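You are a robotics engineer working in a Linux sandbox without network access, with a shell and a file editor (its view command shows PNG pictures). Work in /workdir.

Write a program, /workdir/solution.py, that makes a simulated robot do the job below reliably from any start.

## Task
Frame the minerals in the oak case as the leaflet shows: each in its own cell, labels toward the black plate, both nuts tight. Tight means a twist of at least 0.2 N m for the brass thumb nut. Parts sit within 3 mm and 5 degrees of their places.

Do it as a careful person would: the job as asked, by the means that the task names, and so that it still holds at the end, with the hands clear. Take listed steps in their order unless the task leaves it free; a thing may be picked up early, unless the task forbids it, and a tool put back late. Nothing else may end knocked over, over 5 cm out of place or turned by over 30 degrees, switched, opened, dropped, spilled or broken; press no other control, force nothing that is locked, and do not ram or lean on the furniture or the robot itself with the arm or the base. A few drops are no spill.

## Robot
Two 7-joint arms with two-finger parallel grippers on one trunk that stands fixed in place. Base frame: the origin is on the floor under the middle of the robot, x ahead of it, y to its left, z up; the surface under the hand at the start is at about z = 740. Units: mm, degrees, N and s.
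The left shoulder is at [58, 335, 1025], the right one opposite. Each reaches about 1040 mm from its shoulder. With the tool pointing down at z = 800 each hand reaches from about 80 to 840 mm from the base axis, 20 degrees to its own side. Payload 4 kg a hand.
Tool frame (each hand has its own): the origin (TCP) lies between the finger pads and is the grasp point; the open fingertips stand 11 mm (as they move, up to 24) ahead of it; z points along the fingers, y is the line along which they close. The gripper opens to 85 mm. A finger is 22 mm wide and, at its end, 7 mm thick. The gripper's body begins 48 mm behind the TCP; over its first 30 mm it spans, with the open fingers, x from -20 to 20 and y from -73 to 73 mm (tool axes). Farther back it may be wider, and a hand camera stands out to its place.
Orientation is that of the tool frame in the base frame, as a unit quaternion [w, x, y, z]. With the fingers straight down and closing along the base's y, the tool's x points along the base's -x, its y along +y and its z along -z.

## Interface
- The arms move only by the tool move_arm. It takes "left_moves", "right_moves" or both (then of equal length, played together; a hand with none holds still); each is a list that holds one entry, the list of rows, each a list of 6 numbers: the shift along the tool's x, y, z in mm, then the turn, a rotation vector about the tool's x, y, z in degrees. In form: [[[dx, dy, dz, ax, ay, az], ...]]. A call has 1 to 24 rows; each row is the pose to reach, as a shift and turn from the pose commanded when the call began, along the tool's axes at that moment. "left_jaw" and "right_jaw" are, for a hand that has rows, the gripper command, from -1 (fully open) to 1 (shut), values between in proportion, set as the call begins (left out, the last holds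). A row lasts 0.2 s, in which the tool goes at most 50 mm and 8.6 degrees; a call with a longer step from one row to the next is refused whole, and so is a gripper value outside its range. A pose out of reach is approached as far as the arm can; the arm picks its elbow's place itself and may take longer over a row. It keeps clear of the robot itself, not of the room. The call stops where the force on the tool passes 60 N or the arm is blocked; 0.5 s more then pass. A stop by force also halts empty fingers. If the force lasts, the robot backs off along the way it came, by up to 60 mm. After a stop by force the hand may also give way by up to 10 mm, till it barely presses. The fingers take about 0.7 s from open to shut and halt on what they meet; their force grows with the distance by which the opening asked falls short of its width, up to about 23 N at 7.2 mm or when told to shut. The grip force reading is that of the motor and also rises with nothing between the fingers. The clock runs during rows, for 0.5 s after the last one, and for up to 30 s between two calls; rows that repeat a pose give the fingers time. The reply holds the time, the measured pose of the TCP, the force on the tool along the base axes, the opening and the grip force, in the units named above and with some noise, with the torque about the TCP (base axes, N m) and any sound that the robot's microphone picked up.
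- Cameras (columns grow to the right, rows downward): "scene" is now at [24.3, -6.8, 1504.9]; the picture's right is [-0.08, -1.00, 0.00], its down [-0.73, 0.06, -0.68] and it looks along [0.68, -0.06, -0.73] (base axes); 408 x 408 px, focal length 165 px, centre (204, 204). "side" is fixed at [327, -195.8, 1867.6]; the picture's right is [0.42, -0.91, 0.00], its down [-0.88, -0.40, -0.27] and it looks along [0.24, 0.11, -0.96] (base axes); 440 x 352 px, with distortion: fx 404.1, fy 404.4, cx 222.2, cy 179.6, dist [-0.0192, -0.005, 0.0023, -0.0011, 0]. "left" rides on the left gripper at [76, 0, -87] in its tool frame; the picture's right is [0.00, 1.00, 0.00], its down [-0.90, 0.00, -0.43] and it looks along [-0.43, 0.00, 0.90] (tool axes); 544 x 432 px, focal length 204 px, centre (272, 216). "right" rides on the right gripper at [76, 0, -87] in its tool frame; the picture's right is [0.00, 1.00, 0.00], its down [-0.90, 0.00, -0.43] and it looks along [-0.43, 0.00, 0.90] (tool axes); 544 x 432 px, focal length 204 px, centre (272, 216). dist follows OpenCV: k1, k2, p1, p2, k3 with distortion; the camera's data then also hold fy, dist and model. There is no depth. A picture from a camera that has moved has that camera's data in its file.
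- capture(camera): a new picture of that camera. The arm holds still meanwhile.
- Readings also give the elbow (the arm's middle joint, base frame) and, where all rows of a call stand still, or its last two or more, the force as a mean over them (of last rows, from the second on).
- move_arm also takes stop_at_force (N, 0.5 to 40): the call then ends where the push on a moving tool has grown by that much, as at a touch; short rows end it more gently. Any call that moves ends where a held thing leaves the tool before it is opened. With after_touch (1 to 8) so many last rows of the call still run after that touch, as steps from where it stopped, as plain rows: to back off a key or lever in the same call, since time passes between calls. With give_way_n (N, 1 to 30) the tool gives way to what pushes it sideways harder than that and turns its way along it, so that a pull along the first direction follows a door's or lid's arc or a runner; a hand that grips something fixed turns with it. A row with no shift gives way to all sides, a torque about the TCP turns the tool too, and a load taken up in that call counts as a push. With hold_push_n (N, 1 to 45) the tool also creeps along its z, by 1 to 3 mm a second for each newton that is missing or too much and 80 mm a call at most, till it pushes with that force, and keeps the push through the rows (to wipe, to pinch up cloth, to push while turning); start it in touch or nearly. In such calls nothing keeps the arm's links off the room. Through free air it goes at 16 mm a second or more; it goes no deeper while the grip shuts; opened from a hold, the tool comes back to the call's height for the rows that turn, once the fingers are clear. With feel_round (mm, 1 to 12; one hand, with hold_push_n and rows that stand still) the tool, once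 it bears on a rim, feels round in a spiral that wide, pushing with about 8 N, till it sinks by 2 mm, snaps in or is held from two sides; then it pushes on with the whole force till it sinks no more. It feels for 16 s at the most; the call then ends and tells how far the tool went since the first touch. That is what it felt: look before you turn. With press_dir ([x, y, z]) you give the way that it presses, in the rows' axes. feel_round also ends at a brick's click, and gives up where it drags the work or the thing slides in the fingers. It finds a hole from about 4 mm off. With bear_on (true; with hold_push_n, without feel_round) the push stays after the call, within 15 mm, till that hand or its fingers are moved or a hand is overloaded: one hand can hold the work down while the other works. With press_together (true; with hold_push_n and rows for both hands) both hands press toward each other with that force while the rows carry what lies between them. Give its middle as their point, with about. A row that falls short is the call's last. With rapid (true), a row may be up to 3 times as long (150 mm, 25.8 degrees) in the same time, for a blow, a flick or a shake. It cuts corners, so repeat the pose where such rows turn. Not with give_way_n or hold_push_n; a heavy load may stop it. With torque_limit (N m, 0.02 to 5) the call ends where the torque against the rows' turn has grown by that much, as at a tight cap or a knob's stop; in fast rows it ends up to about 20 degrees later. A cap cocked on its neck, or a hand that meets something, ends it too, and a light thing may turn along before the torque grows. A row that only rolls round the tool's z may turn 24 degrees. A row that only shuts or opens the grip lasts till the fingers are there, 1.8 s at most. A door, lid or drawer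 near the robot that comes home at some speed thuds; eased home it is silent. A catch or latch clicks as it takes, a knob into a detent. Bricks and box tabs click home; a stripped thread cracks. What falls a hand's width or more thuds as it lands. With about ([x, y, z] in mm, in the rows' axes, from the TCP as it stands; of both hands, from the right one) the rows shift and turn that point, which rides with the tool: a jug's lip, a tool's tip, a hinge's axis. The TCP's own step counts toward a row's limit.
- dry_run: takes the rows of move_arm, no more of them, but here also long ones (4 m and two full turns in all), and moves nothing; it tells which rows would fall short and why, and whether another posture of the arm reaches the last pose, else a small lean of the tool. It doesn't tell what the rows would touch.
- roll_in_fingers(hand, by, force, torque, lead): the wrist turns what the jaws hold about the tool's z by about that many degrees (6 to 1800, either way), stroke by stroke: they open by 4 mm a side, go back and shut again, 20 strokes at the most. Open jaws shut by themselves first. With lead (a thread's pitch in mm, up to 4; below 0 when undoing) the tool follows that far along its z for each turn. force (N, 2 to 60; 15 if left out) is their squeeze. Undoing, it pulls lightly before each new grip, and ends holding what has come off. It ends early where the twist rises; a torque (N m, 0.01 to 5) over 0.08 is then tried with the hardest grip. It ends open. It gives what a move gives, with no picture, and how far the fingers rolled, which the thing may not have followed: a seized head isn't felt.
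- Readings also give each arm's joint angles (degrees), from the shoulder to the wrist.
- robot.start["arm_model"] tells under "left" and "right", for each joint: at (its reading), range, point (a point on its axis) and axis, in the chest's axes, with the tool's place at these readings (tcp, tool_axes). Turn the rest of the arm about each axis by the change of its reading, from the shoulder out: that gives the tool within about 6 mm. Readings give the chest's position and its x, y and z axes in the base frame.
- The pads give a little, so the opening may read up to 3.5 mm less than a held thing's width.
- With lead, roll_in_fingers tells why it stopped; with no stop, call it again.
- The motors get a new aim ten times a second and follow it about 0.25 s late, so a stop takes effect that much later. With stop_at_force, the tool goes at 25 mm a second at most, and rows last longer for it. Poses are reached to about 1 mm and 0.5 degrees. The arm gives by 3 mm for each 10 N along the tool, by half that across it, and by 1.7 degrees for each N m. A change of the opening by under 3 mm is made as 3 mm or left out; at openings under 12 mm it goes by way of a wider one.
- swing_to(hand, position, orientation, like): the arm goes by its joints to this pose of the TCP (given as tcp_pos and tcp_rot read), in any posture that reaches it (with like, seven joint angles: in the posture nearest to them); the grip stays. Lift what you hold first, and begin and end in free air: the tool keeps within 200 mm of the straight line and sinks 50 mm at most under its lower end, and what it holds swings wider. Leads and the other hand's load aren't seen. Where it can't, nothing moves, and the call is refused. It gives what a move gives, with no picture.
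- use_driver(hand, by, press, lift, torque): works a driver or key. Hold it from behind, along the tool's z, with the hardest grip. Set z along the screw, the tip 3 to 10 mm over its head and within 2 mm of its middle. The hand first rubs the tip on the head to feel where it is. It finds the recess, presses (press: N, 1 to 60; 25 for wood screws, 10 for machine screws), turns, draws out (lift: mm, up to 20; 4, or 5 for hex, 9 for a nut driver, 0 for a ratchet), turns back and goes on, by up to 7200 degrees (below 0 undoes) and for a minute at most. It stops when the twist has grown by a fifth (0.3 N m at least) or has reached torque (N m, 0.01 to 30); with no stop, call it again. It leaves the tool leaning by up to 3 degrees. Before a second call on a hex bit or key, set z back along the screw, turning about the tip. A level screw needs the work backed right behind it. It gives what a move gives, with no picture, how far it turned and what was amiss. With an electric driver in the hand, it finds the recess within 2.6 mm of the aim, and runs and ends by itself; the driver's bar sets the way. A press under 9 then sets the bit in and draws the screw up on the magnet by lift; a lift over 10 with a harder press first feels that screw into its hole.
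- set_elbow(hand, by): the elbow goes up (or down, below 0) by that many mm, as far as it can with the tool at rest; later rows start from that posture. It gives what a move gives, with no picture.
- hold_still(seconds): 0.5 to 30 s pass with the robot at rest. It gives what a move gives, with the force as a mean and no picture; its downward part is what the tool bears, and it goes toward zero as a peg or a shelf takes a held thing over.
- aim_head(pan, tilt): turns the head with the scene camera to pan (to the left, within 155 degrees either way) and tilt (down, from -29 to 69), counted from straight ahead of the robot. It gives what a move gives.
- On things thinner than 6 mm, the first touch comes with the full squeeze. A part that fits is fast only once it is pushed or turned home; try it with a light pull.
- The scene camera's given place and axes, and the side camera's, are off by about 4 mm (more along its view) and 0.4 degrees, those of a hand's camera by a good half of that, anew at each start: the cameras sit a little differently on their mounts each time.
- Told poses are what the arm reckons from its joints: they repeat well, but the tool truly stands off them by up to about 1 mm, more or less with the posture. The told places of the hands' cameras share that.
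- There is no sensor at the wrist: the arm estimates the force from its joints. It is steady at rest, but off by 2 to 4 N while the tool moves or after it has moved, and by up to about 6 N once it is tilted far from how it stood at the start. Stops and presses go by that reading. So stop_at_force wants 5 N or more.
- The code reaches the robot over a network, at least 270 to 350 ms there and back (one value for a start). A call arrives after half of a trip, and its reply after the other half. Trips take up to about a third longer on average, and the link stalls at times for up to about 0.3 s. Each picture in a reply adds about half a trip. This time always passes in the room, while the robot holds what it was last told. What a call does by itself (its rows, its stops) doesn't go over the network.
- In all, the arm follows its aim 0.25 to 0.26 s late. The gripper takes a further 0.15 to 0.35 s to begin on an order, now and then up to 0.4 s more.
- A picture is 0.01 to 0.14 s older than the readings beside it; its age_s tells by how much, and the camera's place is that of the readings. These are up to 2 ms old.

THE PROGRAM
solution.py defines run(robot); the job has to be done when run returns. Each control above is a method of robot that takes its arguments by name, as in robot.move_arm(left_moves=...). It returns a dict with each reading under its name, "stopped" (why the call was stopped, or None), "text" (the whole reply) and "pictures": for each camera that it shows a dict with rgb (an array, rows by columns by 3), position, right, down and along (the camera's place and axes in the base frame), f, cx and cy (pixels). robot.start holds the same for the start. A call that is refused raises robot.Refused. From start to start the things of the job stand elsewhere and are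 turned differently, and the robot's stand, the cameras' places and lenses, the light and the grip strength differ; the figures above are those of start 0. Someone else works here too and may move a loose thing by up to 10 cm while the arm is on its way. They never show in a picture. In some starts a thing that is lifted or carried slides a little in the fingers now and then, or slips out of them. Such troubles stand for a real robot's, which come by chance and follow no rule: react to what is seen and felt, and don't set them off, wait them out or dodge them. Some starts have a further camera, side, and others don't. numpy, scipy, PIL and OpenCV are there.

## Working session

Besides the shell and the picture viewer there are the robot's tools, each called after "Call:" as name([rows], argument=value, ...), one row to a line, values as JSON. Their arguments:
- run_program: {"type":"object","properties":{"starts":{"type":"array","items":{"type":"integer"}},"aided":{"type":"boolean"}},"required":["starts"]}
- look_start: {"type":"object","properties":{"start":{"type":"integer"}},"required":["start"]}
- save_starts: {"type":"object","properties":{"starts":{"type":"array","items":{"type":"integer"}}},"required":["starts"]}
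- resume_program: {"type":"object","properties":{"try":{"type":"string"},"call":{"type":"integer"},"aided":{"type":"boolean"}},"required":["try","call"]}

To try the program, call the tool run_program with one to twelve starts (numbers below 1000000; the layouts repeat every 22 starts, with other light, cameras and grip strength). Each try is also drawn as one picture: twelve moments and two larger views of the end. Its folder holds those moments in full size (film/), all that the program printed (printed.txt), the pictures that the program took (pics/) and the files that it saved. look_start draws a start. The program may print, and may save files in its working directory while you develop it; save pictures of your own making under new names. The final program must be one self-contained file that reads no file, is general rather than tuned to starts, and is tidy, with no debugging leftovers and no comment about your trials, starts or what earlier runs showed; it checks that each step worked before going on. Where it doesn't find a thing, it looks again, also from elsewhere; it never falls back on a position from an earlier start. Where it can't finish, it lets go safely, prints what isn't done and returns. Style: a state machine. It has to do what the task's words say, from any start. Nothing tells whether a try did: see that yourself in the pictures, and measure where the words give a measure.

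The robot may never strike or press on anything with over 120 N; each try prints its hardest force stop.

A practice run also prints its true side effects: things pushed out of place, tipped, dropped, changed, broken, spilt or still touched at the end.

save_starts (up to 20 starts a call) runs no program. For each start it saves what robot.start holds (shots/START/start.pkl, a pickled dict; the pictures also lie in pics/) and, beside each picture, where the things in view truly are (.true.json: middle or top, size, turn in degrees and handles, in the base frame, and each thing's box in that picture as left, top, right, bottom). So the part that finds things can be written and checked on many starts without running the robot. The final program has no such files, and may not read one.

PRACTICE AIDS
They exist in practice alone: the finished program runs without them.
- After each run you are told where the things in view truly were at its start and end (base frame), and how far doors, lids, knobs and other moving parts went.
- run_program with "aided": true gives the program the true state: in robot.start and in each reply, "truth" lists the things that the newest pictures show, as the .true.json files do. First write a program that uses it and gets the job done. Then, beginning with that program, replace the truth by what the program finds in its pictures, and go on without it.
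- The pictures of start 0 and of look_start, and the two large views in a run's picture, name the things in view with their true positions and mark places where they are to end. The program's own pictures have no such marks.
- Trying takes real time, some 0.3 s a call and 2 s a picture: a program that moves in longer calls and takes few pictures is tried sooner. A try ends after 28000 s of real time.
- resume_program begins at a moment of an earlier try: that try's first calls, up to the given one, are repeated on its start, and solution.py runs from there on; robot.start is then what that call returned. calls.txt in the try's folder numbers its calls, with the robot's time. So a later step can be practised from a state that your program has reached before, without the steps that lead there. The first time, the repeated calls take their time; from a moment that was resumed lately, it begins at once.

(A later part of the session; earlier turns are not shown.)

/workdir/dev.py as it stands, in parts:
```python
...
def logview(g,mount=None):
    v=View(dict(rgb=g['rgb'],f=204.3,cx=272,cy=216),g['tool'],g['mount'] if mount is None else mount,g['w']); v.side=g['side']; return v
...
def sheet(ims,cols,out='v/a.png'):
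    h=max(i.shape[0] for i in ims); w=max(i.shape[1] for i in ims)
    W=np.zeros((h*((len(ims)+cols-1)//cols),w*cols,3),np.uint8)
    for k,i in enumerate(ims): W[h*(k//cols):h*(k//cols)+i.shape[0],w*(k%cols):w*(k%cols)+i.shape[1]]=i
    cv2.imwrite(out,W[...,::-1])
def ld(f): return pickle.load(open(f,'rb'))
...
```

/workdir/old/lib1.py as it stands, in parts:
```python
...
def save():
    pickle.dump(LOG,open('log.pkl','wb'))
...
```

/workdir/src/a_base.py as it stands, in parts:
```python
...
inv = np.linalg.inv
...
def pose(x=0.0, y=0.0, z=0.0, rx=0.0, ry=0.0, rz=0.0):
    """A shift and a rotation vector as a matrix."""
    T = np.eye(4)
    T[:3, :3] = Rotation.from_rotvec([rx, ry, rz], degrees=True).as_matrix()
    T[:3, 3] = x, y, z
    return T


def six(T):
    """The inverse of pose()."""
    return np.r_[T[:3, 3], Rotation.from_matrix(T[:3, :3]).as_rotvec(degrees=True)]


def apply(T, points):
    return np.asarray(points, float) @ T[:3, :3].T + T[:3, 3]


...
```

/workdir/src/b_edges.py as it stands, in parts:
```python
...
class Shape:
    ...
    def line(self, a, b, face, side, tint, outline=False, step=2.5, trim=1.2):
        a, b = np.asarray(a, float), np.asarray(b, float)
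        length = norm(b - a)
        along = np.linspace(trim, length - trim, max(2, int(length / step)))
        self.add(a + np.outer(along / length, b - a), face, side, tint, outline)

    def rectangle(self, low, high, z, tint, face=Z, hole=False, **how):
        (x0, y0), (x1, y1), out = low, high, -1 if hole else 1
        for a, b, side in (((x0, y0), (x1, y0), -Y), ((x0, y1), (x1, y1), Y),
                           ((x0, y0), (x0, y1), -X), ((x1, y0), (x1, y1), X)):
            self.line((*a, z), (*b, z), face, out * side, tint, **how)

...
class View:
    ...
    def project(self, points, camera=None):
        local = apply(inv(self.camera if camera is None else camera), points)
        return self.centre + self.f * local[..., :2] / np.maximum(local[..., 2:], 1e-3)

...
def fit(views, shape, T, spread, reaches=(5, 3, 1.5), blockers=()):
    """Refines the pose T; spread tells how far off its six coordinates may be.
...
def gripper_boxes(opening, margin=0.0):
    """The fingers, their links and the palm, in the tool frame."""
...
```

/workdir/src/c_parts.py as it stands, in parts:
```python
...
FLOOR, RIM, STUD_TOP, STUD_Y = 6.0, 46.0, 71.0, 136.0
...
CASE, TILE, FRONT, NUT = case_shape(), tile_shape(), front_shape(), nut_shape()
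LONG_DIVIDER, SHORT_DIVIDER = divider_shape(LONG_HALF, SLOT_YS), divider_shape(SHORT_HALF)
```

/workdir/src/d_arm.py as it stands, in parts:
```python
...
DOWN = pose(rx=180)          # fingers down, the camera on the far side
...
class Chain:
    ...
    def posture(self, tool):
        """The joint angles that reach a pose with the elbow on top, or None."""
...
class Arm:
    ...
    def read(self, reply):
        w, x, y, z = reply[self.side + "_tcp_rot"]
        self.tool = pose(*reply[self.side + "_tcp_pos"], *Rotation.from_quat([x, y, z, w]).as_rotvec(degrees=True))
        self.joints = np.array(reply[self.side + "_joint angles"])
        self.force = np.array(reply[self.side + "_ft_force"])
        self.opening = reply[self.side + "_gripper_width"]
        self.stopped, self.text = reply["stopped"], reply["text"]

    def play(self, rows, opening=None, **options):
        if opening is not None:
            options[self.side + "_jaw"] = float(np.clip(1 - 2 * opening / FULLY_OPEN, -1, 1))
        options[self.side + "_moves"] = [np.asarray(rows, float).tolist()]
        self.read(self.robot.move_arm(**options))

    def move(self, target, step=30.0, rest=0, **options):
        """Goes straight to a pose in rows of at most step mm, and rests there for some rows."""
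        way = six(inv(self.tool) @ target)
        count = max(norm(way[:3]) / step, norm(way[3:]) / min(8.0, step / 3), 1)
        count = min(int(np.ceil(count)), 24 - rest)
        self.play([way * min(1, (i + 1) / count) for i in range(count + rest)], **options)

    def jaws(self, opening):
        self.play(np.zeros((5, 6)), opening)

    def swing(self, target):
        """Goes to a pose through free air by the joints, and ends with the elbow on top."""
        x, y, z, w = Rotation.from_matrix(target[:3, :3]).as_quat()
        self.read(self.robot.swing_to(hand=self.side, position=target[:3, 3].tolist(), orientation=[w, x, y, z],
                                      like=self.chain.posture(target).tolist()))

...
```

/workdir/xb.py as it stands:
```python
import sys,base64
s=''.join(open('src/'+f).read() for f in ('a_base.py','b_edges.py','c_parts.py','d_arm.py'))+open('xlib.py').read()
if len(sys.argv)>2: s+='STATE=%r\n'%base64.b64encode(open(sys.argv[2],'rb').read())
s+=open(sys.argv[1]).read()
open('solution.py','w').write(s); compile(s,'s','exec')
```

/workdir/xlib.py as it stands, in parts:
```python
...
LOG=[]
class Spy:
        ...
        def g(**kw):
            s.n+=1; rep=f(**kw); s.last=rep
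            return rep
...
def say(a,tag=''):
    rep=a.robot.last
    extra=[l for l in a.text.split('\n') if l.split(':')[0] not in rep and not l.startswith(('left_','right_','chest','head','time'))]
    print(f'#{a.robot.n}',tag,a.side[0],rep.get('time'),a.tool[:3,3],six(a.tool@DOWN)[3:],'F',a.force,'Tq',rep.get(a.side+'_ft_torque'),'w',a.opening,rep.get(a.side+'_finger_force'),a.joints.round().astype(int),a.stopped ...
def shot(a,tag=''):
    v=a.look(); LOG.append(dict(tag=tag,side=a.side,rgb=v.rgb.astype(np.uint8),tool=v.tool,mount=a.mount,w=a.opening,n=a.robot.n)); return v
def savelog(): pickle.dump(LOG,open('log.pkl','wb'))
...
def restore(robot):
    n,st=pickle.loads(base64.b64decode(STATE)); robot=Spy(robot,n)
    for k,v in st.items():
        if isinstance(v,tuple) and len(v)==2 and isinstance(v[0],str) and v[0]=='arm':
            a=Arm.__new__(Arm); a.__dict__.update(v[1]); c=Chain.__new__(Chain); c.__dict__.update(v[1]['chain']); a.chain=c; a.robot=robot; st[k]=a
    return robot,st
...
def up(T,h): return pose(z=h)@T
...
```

```bash
cd /workdir && head -12 runs/009_start2/printed.txt && python3 -c "
from dev import *
G=ld('runs/009_start2/log.pkl')
print([(i,g['tag']) for i,g in enumerate(G)])
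sheet([G[i]['rgb'] for i in (0,1,3,7,10,11)],3)
"
```

```text
35.18583904152547
#42 over l 106.3 [761.4 145.3 891.5] [-10.63 -12.38 -80.51] F [0.1 0.5 0.2] Tq [-0.01, -0.11, -0.1] w 22.4 0.1 [  8  65   0  26 -14  84  73]  
fit1 [763.61 130.61 749.     0.     0.     9.09] 1.0
#44 near l 108.6 [762.  143.6 816.2] [-10.63 -12.38 -80.51] F [-0.1  0.7 -0.2] Tq [-0.13, -0.24, -0.23] w 22.4 0.1 [  8  68  -1  34 -14  74  76]  
fit2 [763.88 130.48 749.     0.     0.     9.04] 0.9871794871794872
#46 down l 111.5 [761.6 144.3 780.9] [-10.63 -12.38 -80.51] F [0.2 1.1 1.2] Tq [-0.3, -0.09, -0.35] w 22.4 0.1 [  8  70  -1  36 -14  70  77]  
#47 shut l 114.0 [761.7 144.3 781.2] [-10.63 -12.38 -80.51] F [0.1 1.  1.5] Tq [-0.23, -0.09, -0.31] w 3.9 18.5 [  8  70  -1  36 -14  70  77]  
#49 lift6 l 116.2 [761.7 144.4 786.8] [-10.63 -12.38 -80.51] F [-0.4  1.4 -0.1] Tq [-0.24, -0.18, -0.26] w 3.9 18.5 [  8  70  -1  36 -14  70  76]  
#50 lift l 118.4 [762.1 144.6 811.2] [-10.63 -12.38 -80.51] F [-1.3  1.7 -0.4] Tq [-0.4, -0.28, -0.02] w 3.9 18.1 [  8  68  -1  34 -14  73  76]  
held [0.08 0.3  0.04 1.33 0.01 0.17] 1.0
#53 over l 123.0 [637.6 125.  856.1] [-11.63 -13.51 -80.56] F [ 0.1  0.9 -0.1] Tq [-0.18, 0.1, -0.17] w 3.9 18.9 [ 11  47  -1  74 -18  55  79]  
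#54 hover l 124.6 [638.5 127.2 829.2] [-11.63 -13.51 -80.56] F [-1.2  0.8  0.5] Tq [-0.2, 0.01, -0.06] w 3.9 18.3 [ 11  49  -1  75 -18  52  80]  
[(0, 'div'), (1, 'div'), (2, 'shut'), (3, 'held'), (4, 'servo'), (5, 'servo'), (6, 'servo'), (7, 'servo'), (8, 'in'), (9, 'in'), (10, 'in'), (11, 'after')]
```

View /workdir/v/a.png

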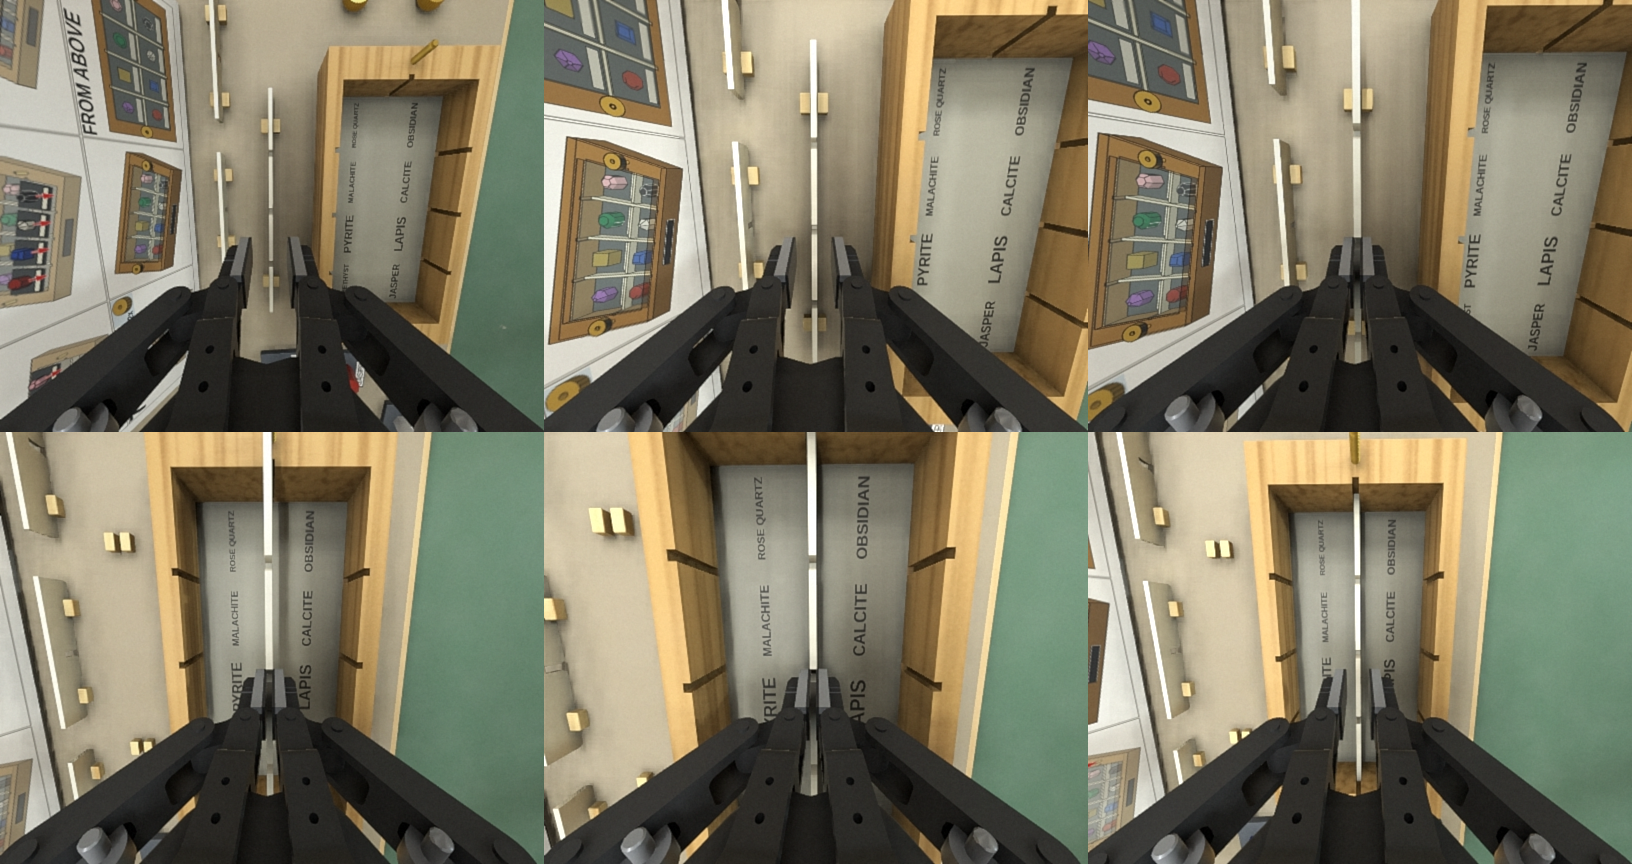

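```bash
cd /workdir && cp runs/009_start2/long.pkl s2long.pkl && cat > x3.py <<'EOF'
def run(robot):
    robot,st=restore(robot); L,R,C=st['L'],st['R'],st['C']; L.read(robot.start); R.read(robot.start)
    D=[]
    L.swing(C@pose(z=150,rz=-90)@pose(ry=-15)@DOWN); T0=L.tool; cmd=np.zeros(6)
    def rec(n):
        for i in range(n):
            L.read(robot.hold_still(seconds=.5)); D.append(np.r_[robot.last['time'],cmd,six(inv(T0)@L.tool),L.force])
    rec(14)
    for s in ([0,.4,0,0,0,0],[0,.4,0,0,0,0],[0,-.4,0,0,0,0],[0,-.4,0,0,0,0],[0,0,0,0,0,.2],[0,0,0,0,0,.2],[0,0,0,0,0,-.2],[0,0,0,0,0,-.2],[0,0,10,0,0,0],[0,0,-10,0,0,0],[0,0,30,0,0,0],[20,0,0,0,0,0],[0,20,0,0,0,0],[0,0,10,0,0,0]):
        L.play([s]); cmd=cmd+s; D.append(np.r_[robot.last['time'],cmd,six(inv(T0)@L.tool),L.force]); rec(6)
    np.save('D.npy',np.array(D))
EOF
python3 xb.py x3.py s2long.pkl
```

```text
(no output)
```

Call:
resume_program(try="009_start2", call=71)

```text
start 2: the program ran to its end; ended at 292 s after 113 calls; force stops 0; side effects: none; picture: runs/010_start2/film.png
truly, at the start (base frame, mm): oak specimen case middle [641.0, 111.0, 784.0], turned -81.0 degrees; long divider middle [764.0, 131.0, 760.0], turned -81.0 degrees; short divider middle [793.0, 297.0, 760.0], turned -81.0 degrees; short divider middle [818.0, 139.0, 760.0], turned -81.0 degrees; short divider middle [843.0, -19.0, 760.0], turned -81.0 degrees; amethyst specimen middle [601.0, 511.0, 767.0], turned -78.0 degrees; pyrite specimen middle [541.0, 323.0, 766.0], turned -85.0 degrees; malachite specimen middle [701.0, 438.0, 766.0], turned -79.0 degrees; rose quartz specimen middle [514.0, 497.0, 767.0], turned -76.0 degrees; jasper specimen middle [628.0, 337.0, 766.0], turned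 -83.0 degrees; lapis specimen middle [715.0, 351.0, 766.0], turned -77.0 degrees; calcite specimen middle [527.0, 410.0, 767.0], turned -86.0 degrees; obsidian specimen middle [614.0, 424.0, 767.0], turned -80.0 degrees; glazed oak front middle [754.0, -220.0, 756.0], turned 9.0 degrees; brass thumb nut middle [640.0, -107.0, 756.0], turned -81.0 degrees; brass thumb nut middle [714.0, -95.0, 756.0], turned -81.0 degrees
truly, at the end (base frame, mm): oak specimen case middle [641.0, 111.0, 784.0], turned -81.0 degrees; long divider middle [640.0, 111.0, 766.0], turned -81.0 degrees; short divider middle [793.0, 297.0, 760.0], turned -81.0 degrees; short divider middle [818.0, 139.0, 760.0], turned -81.0 degrees; short divider middle [843.0, -19.0, 760.0], turned -81.0 degrees; amethyst specimen middle [601.0, 511.0, 767.0], turned -78.0 degrees; pyrite specimen middle [541.0, 323.0, 766.0], turned -85.0 degrees; malachite specimen middle [701.0, 438.0, 766.0], turned -79.0 degrees; rose quartz specimen middle [514.0, 497.0, 767.0], turned -76.0 degrees; jasper specimen middle [628.0, 337.0, 766.0], turned -83.0 degrees; lapis specimen middle [715.0, 351.0, 766.0], turned -77.0 degrees; calcite specimen middle [527.0, 410.0, 767.0], turned -86.0 degrees; obsidian specimen middle [614.0, 424.0, 767.0], turned -80.0 degrees; glazed oak front middle [754.0, -220.0, 756.0], turned 9.0 degrees; brass thumb nut middle [640.0, -107.0, 756.0], turned -81.0 degrees; brass thumb nut middle [714.0, -95.0, 756.0], turned -81.0 degrees
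```

```bash
cd /workdir && python3 -c "
import numpy as np,cv2
D=np.load('runs/010_start2/D.npy'); E=D[:,7:13]-D[:,1:7]; E-=np.median(E,0)
W=np.full((900,1400,3),255,np.uint8)
for k in range(6):
    y0=75+150*k; cv2.line(W,(0,y0),(1400,y0),(200,200,200))
    sc=60 if k<3 else 180
    for i in range(1,len(D)):
        if (D[i,1:7]!=D[i-1,1:7]).any(): cv2.line(W,(12*i,0),(12*i,900),(220,220,255))
        cv2.line(W,(12*i-12,int(y0-sc*E[i-1,k])),(12*i,int(y0-sc*E[i,k])),(0,0,0),1,cv2.LINE_AA)
cv2.imwrite('v/a.png',W); print(E.std(0), D[1,0]-D[0,0])
"; grep -h '"right"' -A0 runs/009_start2/pics/*left.json | head -2; head -c 600 runs/009_start2/pics/$(ls runs/009_start2/pics | grep json | head -1)
```

```text
[0.13340077 0.2350376  0.17896983 0.05470273 0.00872429 0.21892039] 1.299999999999983
{"position": [768.4, 96.0, 996.0], "right": [-0.9877, -0.1565, -0.0002], "down": [-0.1539, 0.971, 0.1829], "along": [-0.0285, 0.1807, -0.9831], "f": 204.3, "cx": 272.0, "cy": 216.0, "age_s": 0.068}
--
{"position": [768.4, 96.0, 996.0], "right": [-0.9877, -0.1565, -0.0002], "down": [-0.1539, 0.971, 0.1829], "along": [-0.0285, 0.1807, -0.9831], "f": 204.3, "cx": 272.0, "cy": 216.0, "age_s": 0.068}
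```

View /workdir/v/a.png

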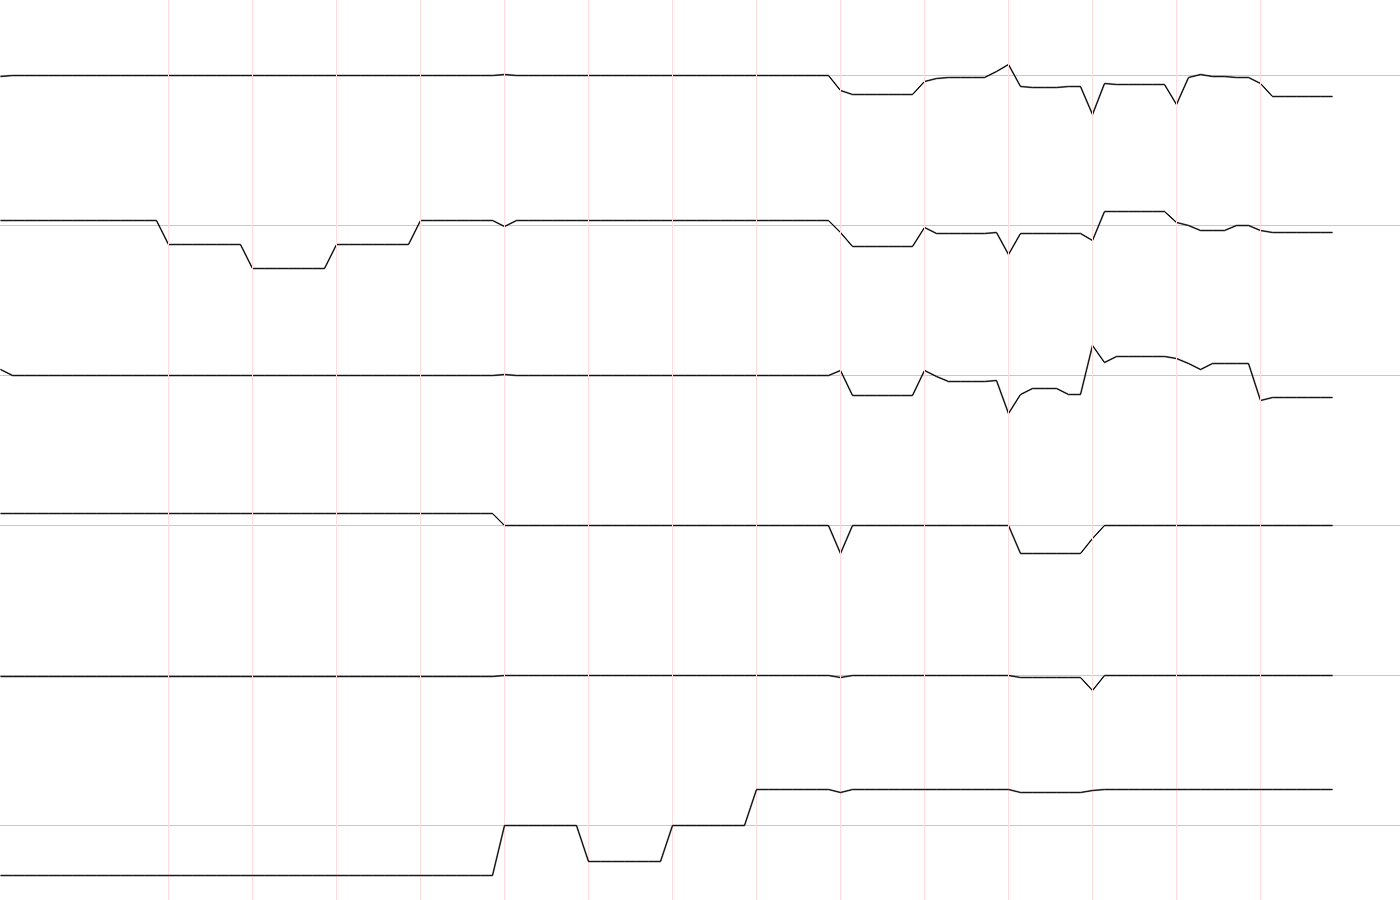

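```bash
cd /workdir && cat > x3.py <<'EOF'
def run(robot):
    robot,st=restore(robot); L,R,C=st['L'],st['R'],st['C']; L.read(robot.start); R.read(robot.start)
    rng=np.random.default_rng(0)
    for a,T in ((L,C@pose(z=150,rz=-90)@pose(ry=-15)@DOWN),(L,C@pose(z=150,y=-60)@DOWN)):
      a.swing(T)
      for h,kw in ((3,{}),(6,{}),(5,dict(stop_at_force=8))):
        E=[];F=[]
        for i in range(7):
            t=T@pose(*rng.normal(0,.5,3),*rng.normal(0,.15,3))
            w=six(inv(a.tool)@t); u=six(inv(a.tool)@up(t,h))
            a.play([u,u,u,w,w,w,w],**kw); E.append(six(inv(t)@a.tool))
        t0=a.tool; a.move(up(t0,-5),step=5,stop_at_force=8); F=six(inv(up(t0,-5))@a.tool); a.move(t0)
        E=np.array(E); print(h,kw,'first',E[0],'rms',np.sqrt((E[1:]**2).mean(0)),'desc',F)
EOF
python3 xb.py x3.py s2long.pkl
```

```text
(no output)
```

Call:
resume_program(try="009_start2", call=71)

```text
start 2: the program ran to its end; ended at 261 s after 56 calls; force stops 0; side effects: none; picture: runs/011_start2/film.png
truly, at the start (base frame, mm): oak specimen case middle [641.0, 111.0, 784.0], turned -81.0 degrees; long divider middle [764.0, 131.0, 760.0], turned -81.0 degrees; short divider middle [793.0, 297.0, 760.0], turned -81.0 degrees; short divider middle [818.0, 139.0, 760.0], turned -81.0 degrees; short divider middle [843.0, -19.0, 760.0], turned -81.0 degrees; amethyst specimen middle [601.0, 511.0, 767.0], turned -78.0 degrees; pyrite specimen middle [541.0, 323.0, 766.0], turned -85.0 degrees; malachite specimen middle [701.0, 438.0, 766.0], turned -79.0 degrees; rose quartz specimen middle [514.0, 497.0, 767.0], turned -76.0 degrees; jasper specimen middle [628.0, 337.0, 766.0], turned -83.0 degrees; lapis specimen middle [715.0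, 351.0, 766.0], turned -77.0 degrees; calcite specimen middle [527.0, 410.0, 767.0], turned -86.0 degrees; obsidian specimen middle [614.0, 424.0, 767.0], turned -80.0 degrees; glazed oak front middle [754.0, -220.0, 756.0], turned 9.0 degrees; brass thumb nut middle [640.0, -107.0, 756.0], turned -81.0 degrees; brass thumb nut middle [714.0, -95.0, 756.0], turned -81.0 degrees
truly, at the end (base frame, mm): oak specimen case middle [641.0, 111.0, 784.0], turned -81.0 degrees; long divider middle [640.0, 111.0, 766.0], turned -81.0 degrees; short divider middle [793.0, 297.0, 760.0], turned -81.0 degrees; short divider middle [818.0, 139.0, 760.0], turned -81.0 degrees; short divider middle [843.0, -19.0, 760.0], turned -81.0 degrees; amethyst specimen middle [601.0, 511.0, 767.0], turned -78.0 degrees; pyrite specimen middle [541.0, 323.0, 766.0], turned -85.0 degrees; malachite specimen middle [701.0, 438.0, 766.0], turned -79.0 degrees; rose quartz specimen middle [514.0, 497.0, 767.0], turned -76.0 degrees; jasper specimen middle [628.0, 337.0, 766.0], turned -83.0 degrees; lapis specimen middle [715.0, 351.0, 766.0], turned -77.0 degrees; calcite specimen middle [527.0, 410.0, 767.0], turned -86.0 degrees; obsidian specimen middle [614.0, 424.0, 767.0], turned -80.0 degrees; glazed oak front middle [754.0, -220.0, 756.0], turned 9.0 degrees; brass thumb nut middle [640.0, -107.0, 756.0], turned -81.0 degrees; brass thumb nut middle [714.0, -95.0, 756.0], turned -81.0 degrees
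3 {} first [-0.33  0.29  0.8   0.06 -0.16 -0.27] rms [0.45 0.35 0.25 0.18 0.16 0.24] desc [-0.28  0.25 -0.28 -0.07 -0.09 -0.01]
6 {} first [-0.22  0.3  -0.06 -0.17  0.34  0.01] rms [0.09 0.4  0.47 0.23 0.14 0.1 ] desc [-0.17  0.39  0.37  0.   -0.   -0.  ]
5 {'stop_at_force': 8} first [ 0.32  0.2   0.81  0.07 -0.36  0.13] rms [0.23 0.42 0.39 0.09 0.1  0.18] desc [ 0.03  1.15  0.74  0.   -0.   -0.  ]
3 {} first [-0.47 -0.3  -0.27  0.16  0.04 -0.01] rms [0.21 0.3  0.17 0.11 0.18 0.29] desc [-0.    0.   -0.1   0.11  0.01 -0.  ]
6 {} first [ 0.1  -0.5   0.52  0.   -0.25 -0.02] rms [0.51 0.32 0.37 0.24 0.13 0.25] desc [-0.13  0.18 -0.4   0.    0.   -0.  ]
5 {'stop_at_force': 8} first [-0.59 -0.41  0.04  0.16 -0.18 -0.17] rms [0.28 0.51 0.41 0.29 0.17 0.24] desc [-0.2  -0.03  0.    0.11  0.01 -0.  ]
```

```bash
cd /workdir && cat > x3.py <<'EOF'
def run(robot):
    robot,st=restore(robot); L,R,C=st['L'],st['R'],st['C']; L.read(robot.start); R.read(robot.start)
    T=C@pose(z=150,rz=-90)@DOWN; a=L
    a.swing(T); cmd=T.copy(); print('swing',six(inv(cmd)@a.tool))
    def go(*rows):
        nonlocal cmd
        a.play(rows); cmd=cmd@pose(*rows[-1]); return six(inv(cmd)@a.tool)
    z=np.zeros(6); e=np.eye(6)
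    print('yaw .1',np.array([go(.1*e[5],.1*e[5])[5] for i in range(12)]))
    print('yaw .1 + z',np.array([go(.1*e[5]-4*e[2],.1*e[5],.1*e[5])[5] for i in range(12)]))
    print('y .25',np.array([go(.25*e[1],.25*e[1])[1] for i in range(10)]))
    print('y .25 + z',np.array([go(.25*e[1]-4*e[2],.25*e[1],.25*e[1])[1] for i in range(10)]))
    rng=np.random.default_rng(0)
    for name,d in (('yaw2',2*e[5]),('yaw2 z4',2*e[5]-4*e[2]),('yaw1 z10',1*e[5]-10*e[2])):
        E=[]
        for i in range(7):
            w=np.r_[rng.normal(0,.5,3),rng.normal(0,.15,3)]
            E.append(go(w+d,w+d,w,w,w,w))
        print(name,np.mean(E,0),np.std(E,0))
EOF
python3 xb.py x3.py s2long.pkl
```

```text
(no output)
```

Call:
resume_program(try="009_start2", call=71)

```text
start 2: the program ran to its end; ended at 250 s after 66 calls; force stops 0; side effects: none; picture: runs/012_start2/film.png
truly, at the start (base frame, mm): oak specimen case middle [641.0, 111.0, 784.0], turned -81.0 degrees; long divider middle [764.0, 131.0, 760.0], turned -81.0 degrees; short divider middle [793.0, 297.0, 760.0], turned -81.0 degrees; short divider middle [818.0, 139.0, 760.0], turned -81.0 degrees; short divider middle [843.0, -19.0, 760.0], turned -81.0 degrees; amethyst specimen middle [601.0, 511.0, 767.0], turned -78.0 degrees; pyrite specimen middle [541.0, 323.0, 766.0], turned -85.0 degrees; malachite specimen middle [701.0, 438.0, 766.0], turned -79.0 degrees; rose quartz specimen middle [514.0, 497.0, 767.0], turned -76.0 degrees; jasper specimen middle [628.0, 337.0, 766.0], turned -83.0 degrees; lapis specimen middle [715.0, 351.0, 766.0], turned -77.0 degrees; calcite specimen middle [527.0, 410.0, 767.0], turned -86.0 degrees; obsidian specimen middle [614.0, 424.0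, 767.0], turned -80.0 degrees; glazed oak front middle [754.0, -220.0, 756.0], turned 9.0 degrees; brass thumb nut middle [640.0, -107.0, 756.0], turned -81.0 degrees; brass thumb nut middle [714.0, -95.0, 756.0], turned -81.0 degrees
truly, at the end (base frame, mm): oak specimen case middle [641.0, 111.0, 784.0], turned -81.0 degrees; long divider middle [640.0, 111.0, 766.0], turned -81.0 degrees; short divider middle [793.0, 297.0, 760.0], turned -81.0 degrees; short divider middle [818.0, 139.0, 760.0], turned -81.0 degrees; short divider middle [843.0, -19.0, 760.0], turned -81.0 degrees; amethyst specimen middle [601.0, 511.0, 767.0], turned -78.0 degrees; pyrite specimen middle [541.0, 323.0, 766.0], turned -85.0 degrees; malachite specimen middle [701.0, 438.0, 766.0], turned -79.0 degrees; rose quartz specimen middle [514.0, 497.0, 767.0], turned -76.0 degrees; jasper specimen middle [628.0, 337.0, 766.0], turned -83.0 degrees; lapis specimen middle [715.0, 351.0, 766.0], turned -77.0 degrees; calcite specimen middle [527.0, 410.0, 767.0], turned -86.0 degrees; obsidian specimen middle [614.0, 424.0, 767.0], turned -80.0 degrees; glazed oak front middle [754.0, -220.0, 756.0], turned 9.0 degrees; brass thumb nut middle [640.0, -107.0, 756.0], turned -81.0 degrees; brass thumb nut middle [714.0, -95.0, 756.0], turned -81.0 degrees
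swing [-0.58  0.22 -0.15 -0.19  0.31  0.08]
yaw .1 [-0.02 -0.12 -0.22 -0.07 -0.17 -0.27 -0.37  0.1   0.   -0.1  -0.2  -0.3 ]
yaw .1 + z [ 0.09 -0.01 -0.11 -0.21 -0.31  0.07 -0.03 -0.13 -0.23 -0.33  0.15  0.05]
y .25 [-0.51  0.31 -0.04 -0.29 -0.54 -0.79 -0.21 -0.69 -0.94 -0.17]
y .25 + z [-0.52 -0.77 -0.43 -1.06 -1.1  -0.78 -0.92 -0.24 -1.   -1.25]
yaw2 [ 0.15 -1.13 -0.08 -0.02 -0.02 -0.  ] [0.22 0.22 0.24 0.14 0.12 0.14]
yaw2 z4 [ 0.29 -1.16 -0.14  0.06 -0.02  0.04] [0.2  0.07 0.27 0.1  0.13 0.06]
yaw1 z10 [ 0.2  -1.21 -0.08 -0.05  0.14  0.08] [0.16 0.18 0.23 0.09 0.11 0.13]
```

```bash
cd /workdir && cat > x3.py <<'EOF'
def run(robot):
    robot,st=restore(robot); L,R,C=st['L'],st['R'],st['C']; L.read(robot.start); R.read(robot.start)
    T=C@pose(z=150,rz=-90)@pose(ry=-15)@DOWN; a=L
    a.swing(T); cmd=T.copy()
    def go(*rows,**kw):
        nonlocal cmd
        a.play(rows,**kw); cmd=cmd@pose(*rows[-1]); return six(inv(cmd)@a.tool)
    rng=np.random.default_rng(0)
    dn=np.r_[T[:3,:3].T@[0,0,-5],0,0,0]
    A=np.array([3,3,-6,1.5,1.5,2])
    for name,prof,d in (('fast',[1,1,0,0,0,0,0,0],A),('slow',[1,1,.8,.6,.4,.2,0,0,0,0,0,0],A),('decay',[1,-.7,.5,-.35,.25,-.17,.12,-.08,0,0,0,0,0],A),('fast2',[1,1,0,0,0,0,0,0],2*A),('half',[1,1,0,0,0,0,0,0],A/2)):
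        E=[];F=[]
        for i in range(8):
            w=np.r_[rng.normal(0,.4,3),rng.normal(0,.15,3)]
            E.append(go(*[w+k*d for k in prof]))
            if i%2:
                F.append(go(dn,stop_at_force=10)-E[-1]); go(-dn)
        print(name,np.mean(E,0),np.std(E,0),'| desc',np.mean(F,0),np.std(F,0))
EOF
python3 xb.py x3.py s2long.pkl
```

```text
(no output)
```

Call:
resume_program(try="009_start2", call=71)

```text
start 2: the program ran to its end; ended at 302 s after 81 calls; force stops 0; side effects: none; picture: runs/013_start2/film.png
truly, at the start (base frame, mm): oak specimen case middle [641.0, 111.0, 784.0], turned -81.0 degrees; long divider middle [764.0, 131.0, 760.0], turned -81.0 degrees; short divider middle [793.0, 297.0, 760.0], turned -81.0 degrees; short divider middle [818.0, 139.0, 760.0], turned -81.0 degrees; short divider middle [843.0, -19.0, 760.0], turned -81.0 degrees; amethyst specimen middle [601.0, 511.0, 767.0], turned -78.0 degrees; pyrite specimen middle [541.0, 323.0, 766.0], turned -85.0 degrees; malachite specimen middle [701.0, 438.0, 766.0], turned -79.0 degrees; rose quartz specimen middle [514.0, 497.0, 767.0], turned -76.0 degrees; jasper specimen middle [628.0, 337.0, 766.0], turned -83.0 degrees; lapis specimen middle [715.0, 351.0, 766.0], turned -77.0 degrees; calcite specimen middle [527.0, 410.0, 767.0], turned -86.0 degrees; obsidian specimen middle [614.0, 424.0, 767.0], turned -80.0 degrees; glazed oak front middle [754.0, -220.0, 756.0], turned 9.0 degrees; brass thumb nut middle [640.0, -107.0, 756.0], turned -81.0 degrees; brass thumb nut middle [714.0, -95.0, 756.0], turned -81.0 degrees
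truly, at the end (base frame, mm): oak specimen case middle [641.0, 111.0, 784.0], turned -81.0 degrees; long divider middle [640.0, 111.0, 766.0], turned -81.0 degrees; short divider middle [793.0, 297.0, 760.0], turned -81.0 degrees; short divider middle [818.0, 139.0, 760.0], turned -81.0 degrees; short divider middle [843.0, -19.0, 760.0], turned -81.0 degrees; amethyst specimen middle [601.0, 511.0, 767.0], turned -78.0 degrees; pyrite specimen middle [541.0, 323.0, 766.0], turned -85.0 degrees; malachite specimen middle [701.0, 438.0, 766.0], turned -79.0 degrees; rose quartz specimen middle [514.0, 497.0, 767.0], turned -76.0 degrees; jasper specimen middle [628.0, 337.0, 766.0], turned -83.0 degrees; lapis specimen middle [715.0, 351.0, 766.0], turned -77.0 degrees; calcite specimen middle [527.0, 410.0, 767.0], turned -86.0 degrees; obsidian specimen middle [614.0, 424.0, 767.0], turned -80.0 degrees; glazed oak front middle [754.0, -220.0, 756.0], turned 9.0 degrees; brass thumb nut middle [640.0, -107.0, 756.0], turned -81.0 degrees; brass thumb nut middle [714.0, -95.0, 756.0], turned -81.0 degrees
fast [-0.13  0.17 -0.14  0.06 -0.01  0.09] [0.22 0.18 0.26 0.16 0.14 0.07] | desc [ 0.23 -0.37  0.06 -0.04 -0.   -0.01] [0.13 0.3  0.16 0.07 0.01 0.01]
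slow [ 0.11 -0.12 -0.19  0.1  -0.05  0.05] [0.16 0.13 0.21 0.17 0.06 0.13] | desc [-0.15 -0.09  0.22 -0.18 -0.04 -0.04] [0.25 0.2  0.24 0.18 0.03 0.05]
decay [-0.01 -0.16  0.12 -0.02 -0.06 -0.07] [0.27 0.22 0.16 0.18 0.08 0.15] | desc [-0.21  0.15 -0.39 -0.02  0.02 -0.  ] [0.19 0.43 0.16 0.09 0.04 0.01]
fast2 [-0.15  0.26 -0.26  0.05 -0.01 -0.03] [0.11 0.19 0.23 0.13 0.08 0.12] | desc [ 0.16 -0.5   0.16 -0.04 -0.   -0.  ] [0.18 0.33 0.35 0.07 0.   0.01]
half [-0.14  0.17 -0.31  0.03 -0.04 -0.05] [0.31 0.28 0.32 0.1  0.05 0.15] | desc [ 0.18 -0.14  0.12 -0.06  0.02 -0.01] [0.15 0.33 0.39 0.06 0.09 0.01]
```

```bash
cd /workdir && cp runs/009_start2/hover.pkl s2hover.pkl && cat > x3.py <<'EOF'
def run(robot):
    robot,st=restore(robot); L,R,C,held=st['L'],st['R'],st['C'],st['held']; L.read(robot.start); R.read(robot.start)
    a=L; goal=pose(z=FLOOR); shape=LONG_DIVIDER
    def meas(tag):
        nonlocal C,held
        v=shot(a,tag)
        Q,s1=fit([v],shape,v.tool@held,(.4,1,1,2,.1,.2),(3,1.5)); h=inv(v.tool)@Q; d=six(inv(held)@h); held=h
        C,s2=fit([v],CASE,C,(1,1,.4,0,0,.3),(3,1.5),[(Q,shape.boxes)])
        print('  ',tag,six(inv(C@goal)@Q),'slid',d,'C',six(C)[[0,1,5]],a.force,bool(a.stopped))
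    for dx,dy,dyaw in ((.5,0,0),(.9,0,0),(1.4,0,0),(0,0,.5),(0,2,0)):
        print(dx,dy,dyaw)
        t=C@up(goal,42)@pose(dx,dy,rz=dyaw)@inv(held); a.move(up(t,5)); a.move(t,rest=3); meas('hover')
        a.move(up(a.tool,-7),step=2,stop_at_force=5); meas('down')
        if a.stopped and dy==0:
            w=[]
            for i in range(16):
                k=np.sin(2*np.pi*(i+1)/8); j=np.sin(2*np.pi*(i+1)/16)
                P=a.tool@held
                w.append(six(inv(a.tool)@P@pose(x=1.5*k,z=-2-.1*i,rz=.6*j)@inv(held)))
            a.play(w); meas('wiggle')
        a.move(up(a.tool,12),step=4)
    savelog()
EOF
python3 xb.py x3.py s2hover.pkl
```

```text
(no output)
```

Call:
resume_program(try="009_start2", call=62)

```text
start 2: the program ran to its end; ended at 181 s after 36 calls; force stops 0; side effects: mc long is still touched; picture: runs/014_start2/film.png
truly, at the start (base frame, mm): oak specimen case middle [641.0, 111.0, 784.0], turned -81.0 degrees; long divider middle [764.0, 131.0, 760.0], turned -81.0 degrees; short divider middle [793.0, 297.0, 760.0], turned -81.0 degrees; short divider middle [818.0, 139.0, 760.0], turned -81.0 degrees; short divider middle [843.0, -19.0, 760.0], turned -81.0 degrees; amethyst specimen middle [601.0, 511.0, 767.0], turned -78.0 degrees; pyrite specimen middle [541.0, 323.0, 766.0], turned -85.0 degrees; malachite specimen middle [701.0, 438.0, 766.0], turned -79.0 degrees; rose quartz specimen middle [514.0, 497.0, 767.0], turned -76.0 degrees; jasper specimen middle [628.0, 337.0, 766.0], turned -83.0 degrees; lapis specimen middle [715.0, 351.0, 766.0], turned -77.0 degrees; calcite specimen middle [527.0, 410.0, 767.0], turned -86.0 degrees; obsidian specimen middle [614.0, 424.0,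 767.0], turned -80.0 degrees; glazed oak front middle [754.0, -220.0, 756.0], turned 9.0 degrees; brass thumb nut middle [640.0, -107.0, 756.0], turned -81.0 degrees; brass thumb nut middle [714.0, -95.0, 756.0], turned -81.0 degrees
truly, at the end (base frame, mm): oak specimen case middle [640.0, 111.0, 784.0], turned -81.0 degrees; long divider middle [641.0, 113.0, 817.0], turned -81.0 degrees; short divider middle [793.0, 297.0, 760.0], turned -81.0 degrees; short divider middle [818.0, 139.0, 760.0], turned -81.0 degrees; short divider middle [843.0, -19.0, 760.0], turned -81.0 degrees; amethyst specimen middle [601.0, 511.0, 767.0], turned -78.0 degrees; pyrite specimen middle [541.0, 323.0, 766.0], turned -85.0 degrees; malachite specimen middle [701.0, 438.0, 766.0], turned -79.0 degrees; rose quartz specimen middle [514.0, 497.0, 767.0], turned -76.0 degrees; jasper specimen middle [628.0, 337.0, 766.0], turned -83.0 degrees; lapis specimen middle [715.0, 351.0, 766.0], turned -77.0 degrees; calcite specimen middle [527.0, 410.0, 767.0], turned -86.0 degrees; obsidian specimen middle [614.0, 424.0, 767.0], turned -80.0 degrees; glazed oak front middle [754.0, -220.0, 756.0], turned 9.0 degrees; brass thumb nut middle [640.0, -107.0, 756.0], turned -81.0 degrees; brass thumb nut middle [714.0, -95.0, 756.0], turned -81.0 degrees
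0.5 0 0
   hover [-0.1  -0.06 41.32 -0.1  -0.05  0.36] slid [-0.01 -0.12 -0.31 -0.53 -0.   -0.01] C [640.38 111.07   9.08] [-1.2  1.1  0.4] False
   down [-0.07 -0.35 40.03 -0.79 -0.05  0.36] slid [ 0.01 -0.24 -0.21 -0.68  0.   -0.01] C [640.36 111.11   9.06] [-1.6  1.2  1.2] True
   wiggle [-0.33 -0.2  36.94 -0.5  -0.17 -0.08] slid [0.01 0.01 0.06 0.32 0.   0.14] C [640.34 111.12   9.17] [-0.8  1.4  0.2] False
0.9 0 0
   hover [ 0.96  0.22 42.39  0.38 -0.19 -0.31] slid [-0.19  0.09  0.21  0.38 -0.   -0.23] C [640.33 111.27   9.08] [-0.9 -0.3  1.7] False
   down [ 1.12  0.39 35.71  1.85 -0.2  -0.3 ] slid [ 0.03  0.31 -0.22  1.25  0.    0.02] C [640.32 111.02   9.09] [-1.2 -1.   2.8] False
1.4 0 0
   hover [ 1.41  0.57 42.45  0.2  -0.15  0.06] slid [0.05 0.02 0.03 0.27 0.   0.02] C [640.11 111.21   9.09] [-0.9  0.1  0.4] False
   down [ 1.86  0.29 40.3   0.17 -0.16  0.06] slid [0.01 0.05 0.12 0.07 0.   0.  ] C [640.09 111.04   9.08] [-0.8  0.3  1. ] True
   wiggle [ 2.65  0.04 40.46  0.36 -0.25  0.14] slid [ 0.09 -0.04  0.24 -0.1   0.    0.18] C [640.34 110.95   9.08] [-1.5  0.7  5.5] False
0 0 0.5
   hover [-0.05  0.15 41.69  0.08 -0.06  0.41] slid [-0.08  0.05  0.1   0.2  -0.   -0.16] C [640.43 111.06   9.08] [ 0.4 -0.1  0.9] False
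   down [ 0.3   0.05 40.66  0.49 -0.09  0.39] slid [ 0.02  0.06  0.06  0.26  0.   -0.03] C [640.21 111.13   9.08] [ 0.7 -0.2  1.1] True
   wiggle [-0.52  0.49 37.41  0.27 -0.   -0.01] slid [-0.11 -0.09  0.23 -0.52 -0.   -0.2 ] C [640.36 111.12   9.1 ] [0.5 0.2 1.4] False
0 2 0
   hover [ 0.37  2.08 42.42  0.53 -0.51  0.17] slid [0.01 0.04 0.1  0.25 0.   0.13] C [640.1  111.16   9.09] [-0.4  2.1 -0.1] False
   down [ 0.33  0.96 39.08 -0.5  -0.54  0.2 ] slid [ 0.09 -0.11  0.08 -0.54  0.    0.07] C [640.15 111.21   9.09] [-0.4 -0.5 -1.1] True
```

```bash
cd /workdir && cat > x3.py <<'EOF'
def run(robot):
    robot,st=restore(robot); L,R,C=st['L'],st['R'],st['C']; L.read(robot.start); R.read(robot.start)
    L.swing(pose(520,120,960,rz=90)@DOWN); say(L)
    T=pose(520,10,885,rz=90)@pose(ry=-55)@DOWN
    print(R.chain.posture(T)); R.swing(T); say(R)
    for w in (4,22,30,60,85):
        L.jaws(w); shot(R,'grip'); LOG[-1]['other']=(L.tool,L.opening)
    R.swing(pose(400,-300,1000)@DOWN)
    L.jaws(85)
    for x,y,z,yaw,p in ((-90,313,70,0,45),(0,313,80,0,45),(-30,225,80,0,45),(-30,400,80,0,45),(23,250,80,90,35),(-65,250,80,90,35),(111,200,80,90,35),(23,340,80,-90,35),(-65,340,80,-90,35),(90,300,80,-90,35),(0,270,60,0,0),(-90,270,60,0,0),(-30,360,60,0,0),(-110,360,60,0,0),(80,270,60,0,10)):
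        T=C@pose(x,y,z+20,rz=yaw)@pose(ry=-p)@DOWN
        if L.chain.posture(T) is None: print('no',x,y); continue
        L.swing(up(T,30)); L.move(T,rest=3); shot(L,'stone')
    savelog()
EOF
python3 xb.py x3.py s2long.pkl
```

```text
(no output)
```

Call:
resume_program(try="009_start2", call=71)

```text
start 2: the program ran to its end; ended at 277 s after 56 calls; force stops 0; side effects: none; picture: runs/015_start2/film.png
truly, at the start (base frame, mm): oak specimen case middle [641.0, 111.0, 784.0], turned -81.0 degrees; long divider middle [764.0, 131.0, 760.0], turned -81.0 degrees; short divider middle [793.0, 297.0, 760.0], turned -81.0 degrees; short divider middle [818.0, 139.0, 760.0], turned -81.0 degrees; short divider middle [843.0, -19.0, 760.0], turned -81.0 degrees; amethyst specimen middle [601.0, 511.0, 767.0], turned -78.0 degrees; pyrite specimen middle [541.0, 323.0, 766.0], turned -85.0 degrees; malachite specimen middle [701.0, 438.0, 766.0], turned -79.0 degrees; rose quartz specimen middle [514.0, 497.0, 767.0], turned -76.0 degrees; jasper specimen middle [628.0, 337.0, 766.0], turned -83.0 degrees; lapis specimen middle [715.0, 351.0, 766.0], turned -77.0 degrees; calcite specimen middle [527.0, 410.0, 767.0], turned -86.0 degrees; obsidian specimen middle [614.0, 424.0, 767.0], turned -80.0 degrees; glazed oak front middle [754.0, -220.0, 756.0], turned 9.0 degrees; brass thumb nut middle [640.0, -107.0, 756.0], turned -81.0 degrees; brass thumb nut middle [714.0, -95.0, 756.0], turned -81.0 degrees
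truly, at the end (base frame, mm): oak specimen case middle [641.0, 111.0, 784.0], turned -81.0 degrees; long divider middle [640.0, 111.0, 766.0], turned -81.0 degrees; short divider middle [793.0, 297.0, 760.0], turned -81.0 degrees; short divider middle [818.0, 139.0, 760.0], turned -81.0 degrees; short divider middle [843.0, -19.0, 760.0], turned -81.0 degrees; amethyst specimen middle [601.0, 511.0, 767.0], turned -78.0 degrees; pyrite specimen middle [541.0, 323.0, 766.0], turned -85.0 degrees; malachite specimen middle [701.0, 438.0, 766.0], turned -79.0 degrees; rose quartz specimen middle [514.0, 497.0, 767.0], turned -76.0 degrees; jasper specimen middle [628.0, 337.0, 766.0], turned -83.0 degrees; lapis specimen middle [715.0, 351.0, 766.0], turned -77.0 degrees; calcite specimen middle [527.0, 410.0, 767.0], turned -86.0 degrees; obsidian specimen middle [614.0, 424.0, 767.0], turned -80.0 degrees; glazed oak front middle [754.0, -220.0, 756.0], turned 9.0 degrees; brass thumb nut middle [640.0, -107.0, 756.0], turned -81.0 degrees; brass thumb nut middle [714.0, -95.0, 756.0], turned -81.0 degrees
#72  l 156.7 [520.3 119.8 960.4] [-0.25  0.13 89.84] F [ 0.6 -0.5 -0.9] Tq [0.01, -0.02, -0.14] w 14.0 0.0 [  26   30    3   82   -2   68 -113]  
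[ 10.52  44.51   0.   102.16 -76.7   55.85 139.25]
#73  r 164.2 [519.7   9.5 884.7] [ 43.23 -42.84  82.25] F [-1.8 -0.3  0.5] Tq [0.1, -0.25, -0.04] w 85.1 0.0 [  9  45  -2 102 -76  55 139]  
no -90 313
```

```bash
cd /workdir && cat > t.py <<'EOF'
from dev import *
G=ld('runs/015_start2/log.pkl')
ims=[]
for g in G[:5]:
    if g['other'][1]>50 and g['other'][1]<70: continue
    v=logview(g); T,w=g['other']
    ys=np.arange(-80,80,.25); zs=np.arange(-130,35,.25)
    yy,zz=np.meshgrid(ys,zs); sg=np.sign(apply(inv(T),v.camera[:3,3])[0]); pts=np.stack([0*yy+sg*11,yy,zz],-1)
    im=cv2.remap(v.rgb,v.project(apply(T,pts)).astype(np.float32),None,cv2.INTER_CUBIC).clip(0,255); im=(255*(im/255)**.6).astype(np.uint8)
    for lo,hi in gripper_boxes(w):
        cv2.rectangle(im,(int((lo[1]+80)*4),int((lo[2]+130)*4)),(int((hi[1]+80)*4),int((hi[2]+130)*4)),(255,0,0))
    ims.append(im); print(w,apply(inv(T),v.camera[:3,3]))
sheet(ims,2)
EOF
python3 t.py
```

```text
3.9 [-135.23    1.92  -33.  ]
22.1 [-135.23    1.92  -33.  ]
30.0 [-135.23    1.92  -33.  ]
84.8 [-135.23    1.92  -33.  ]
```

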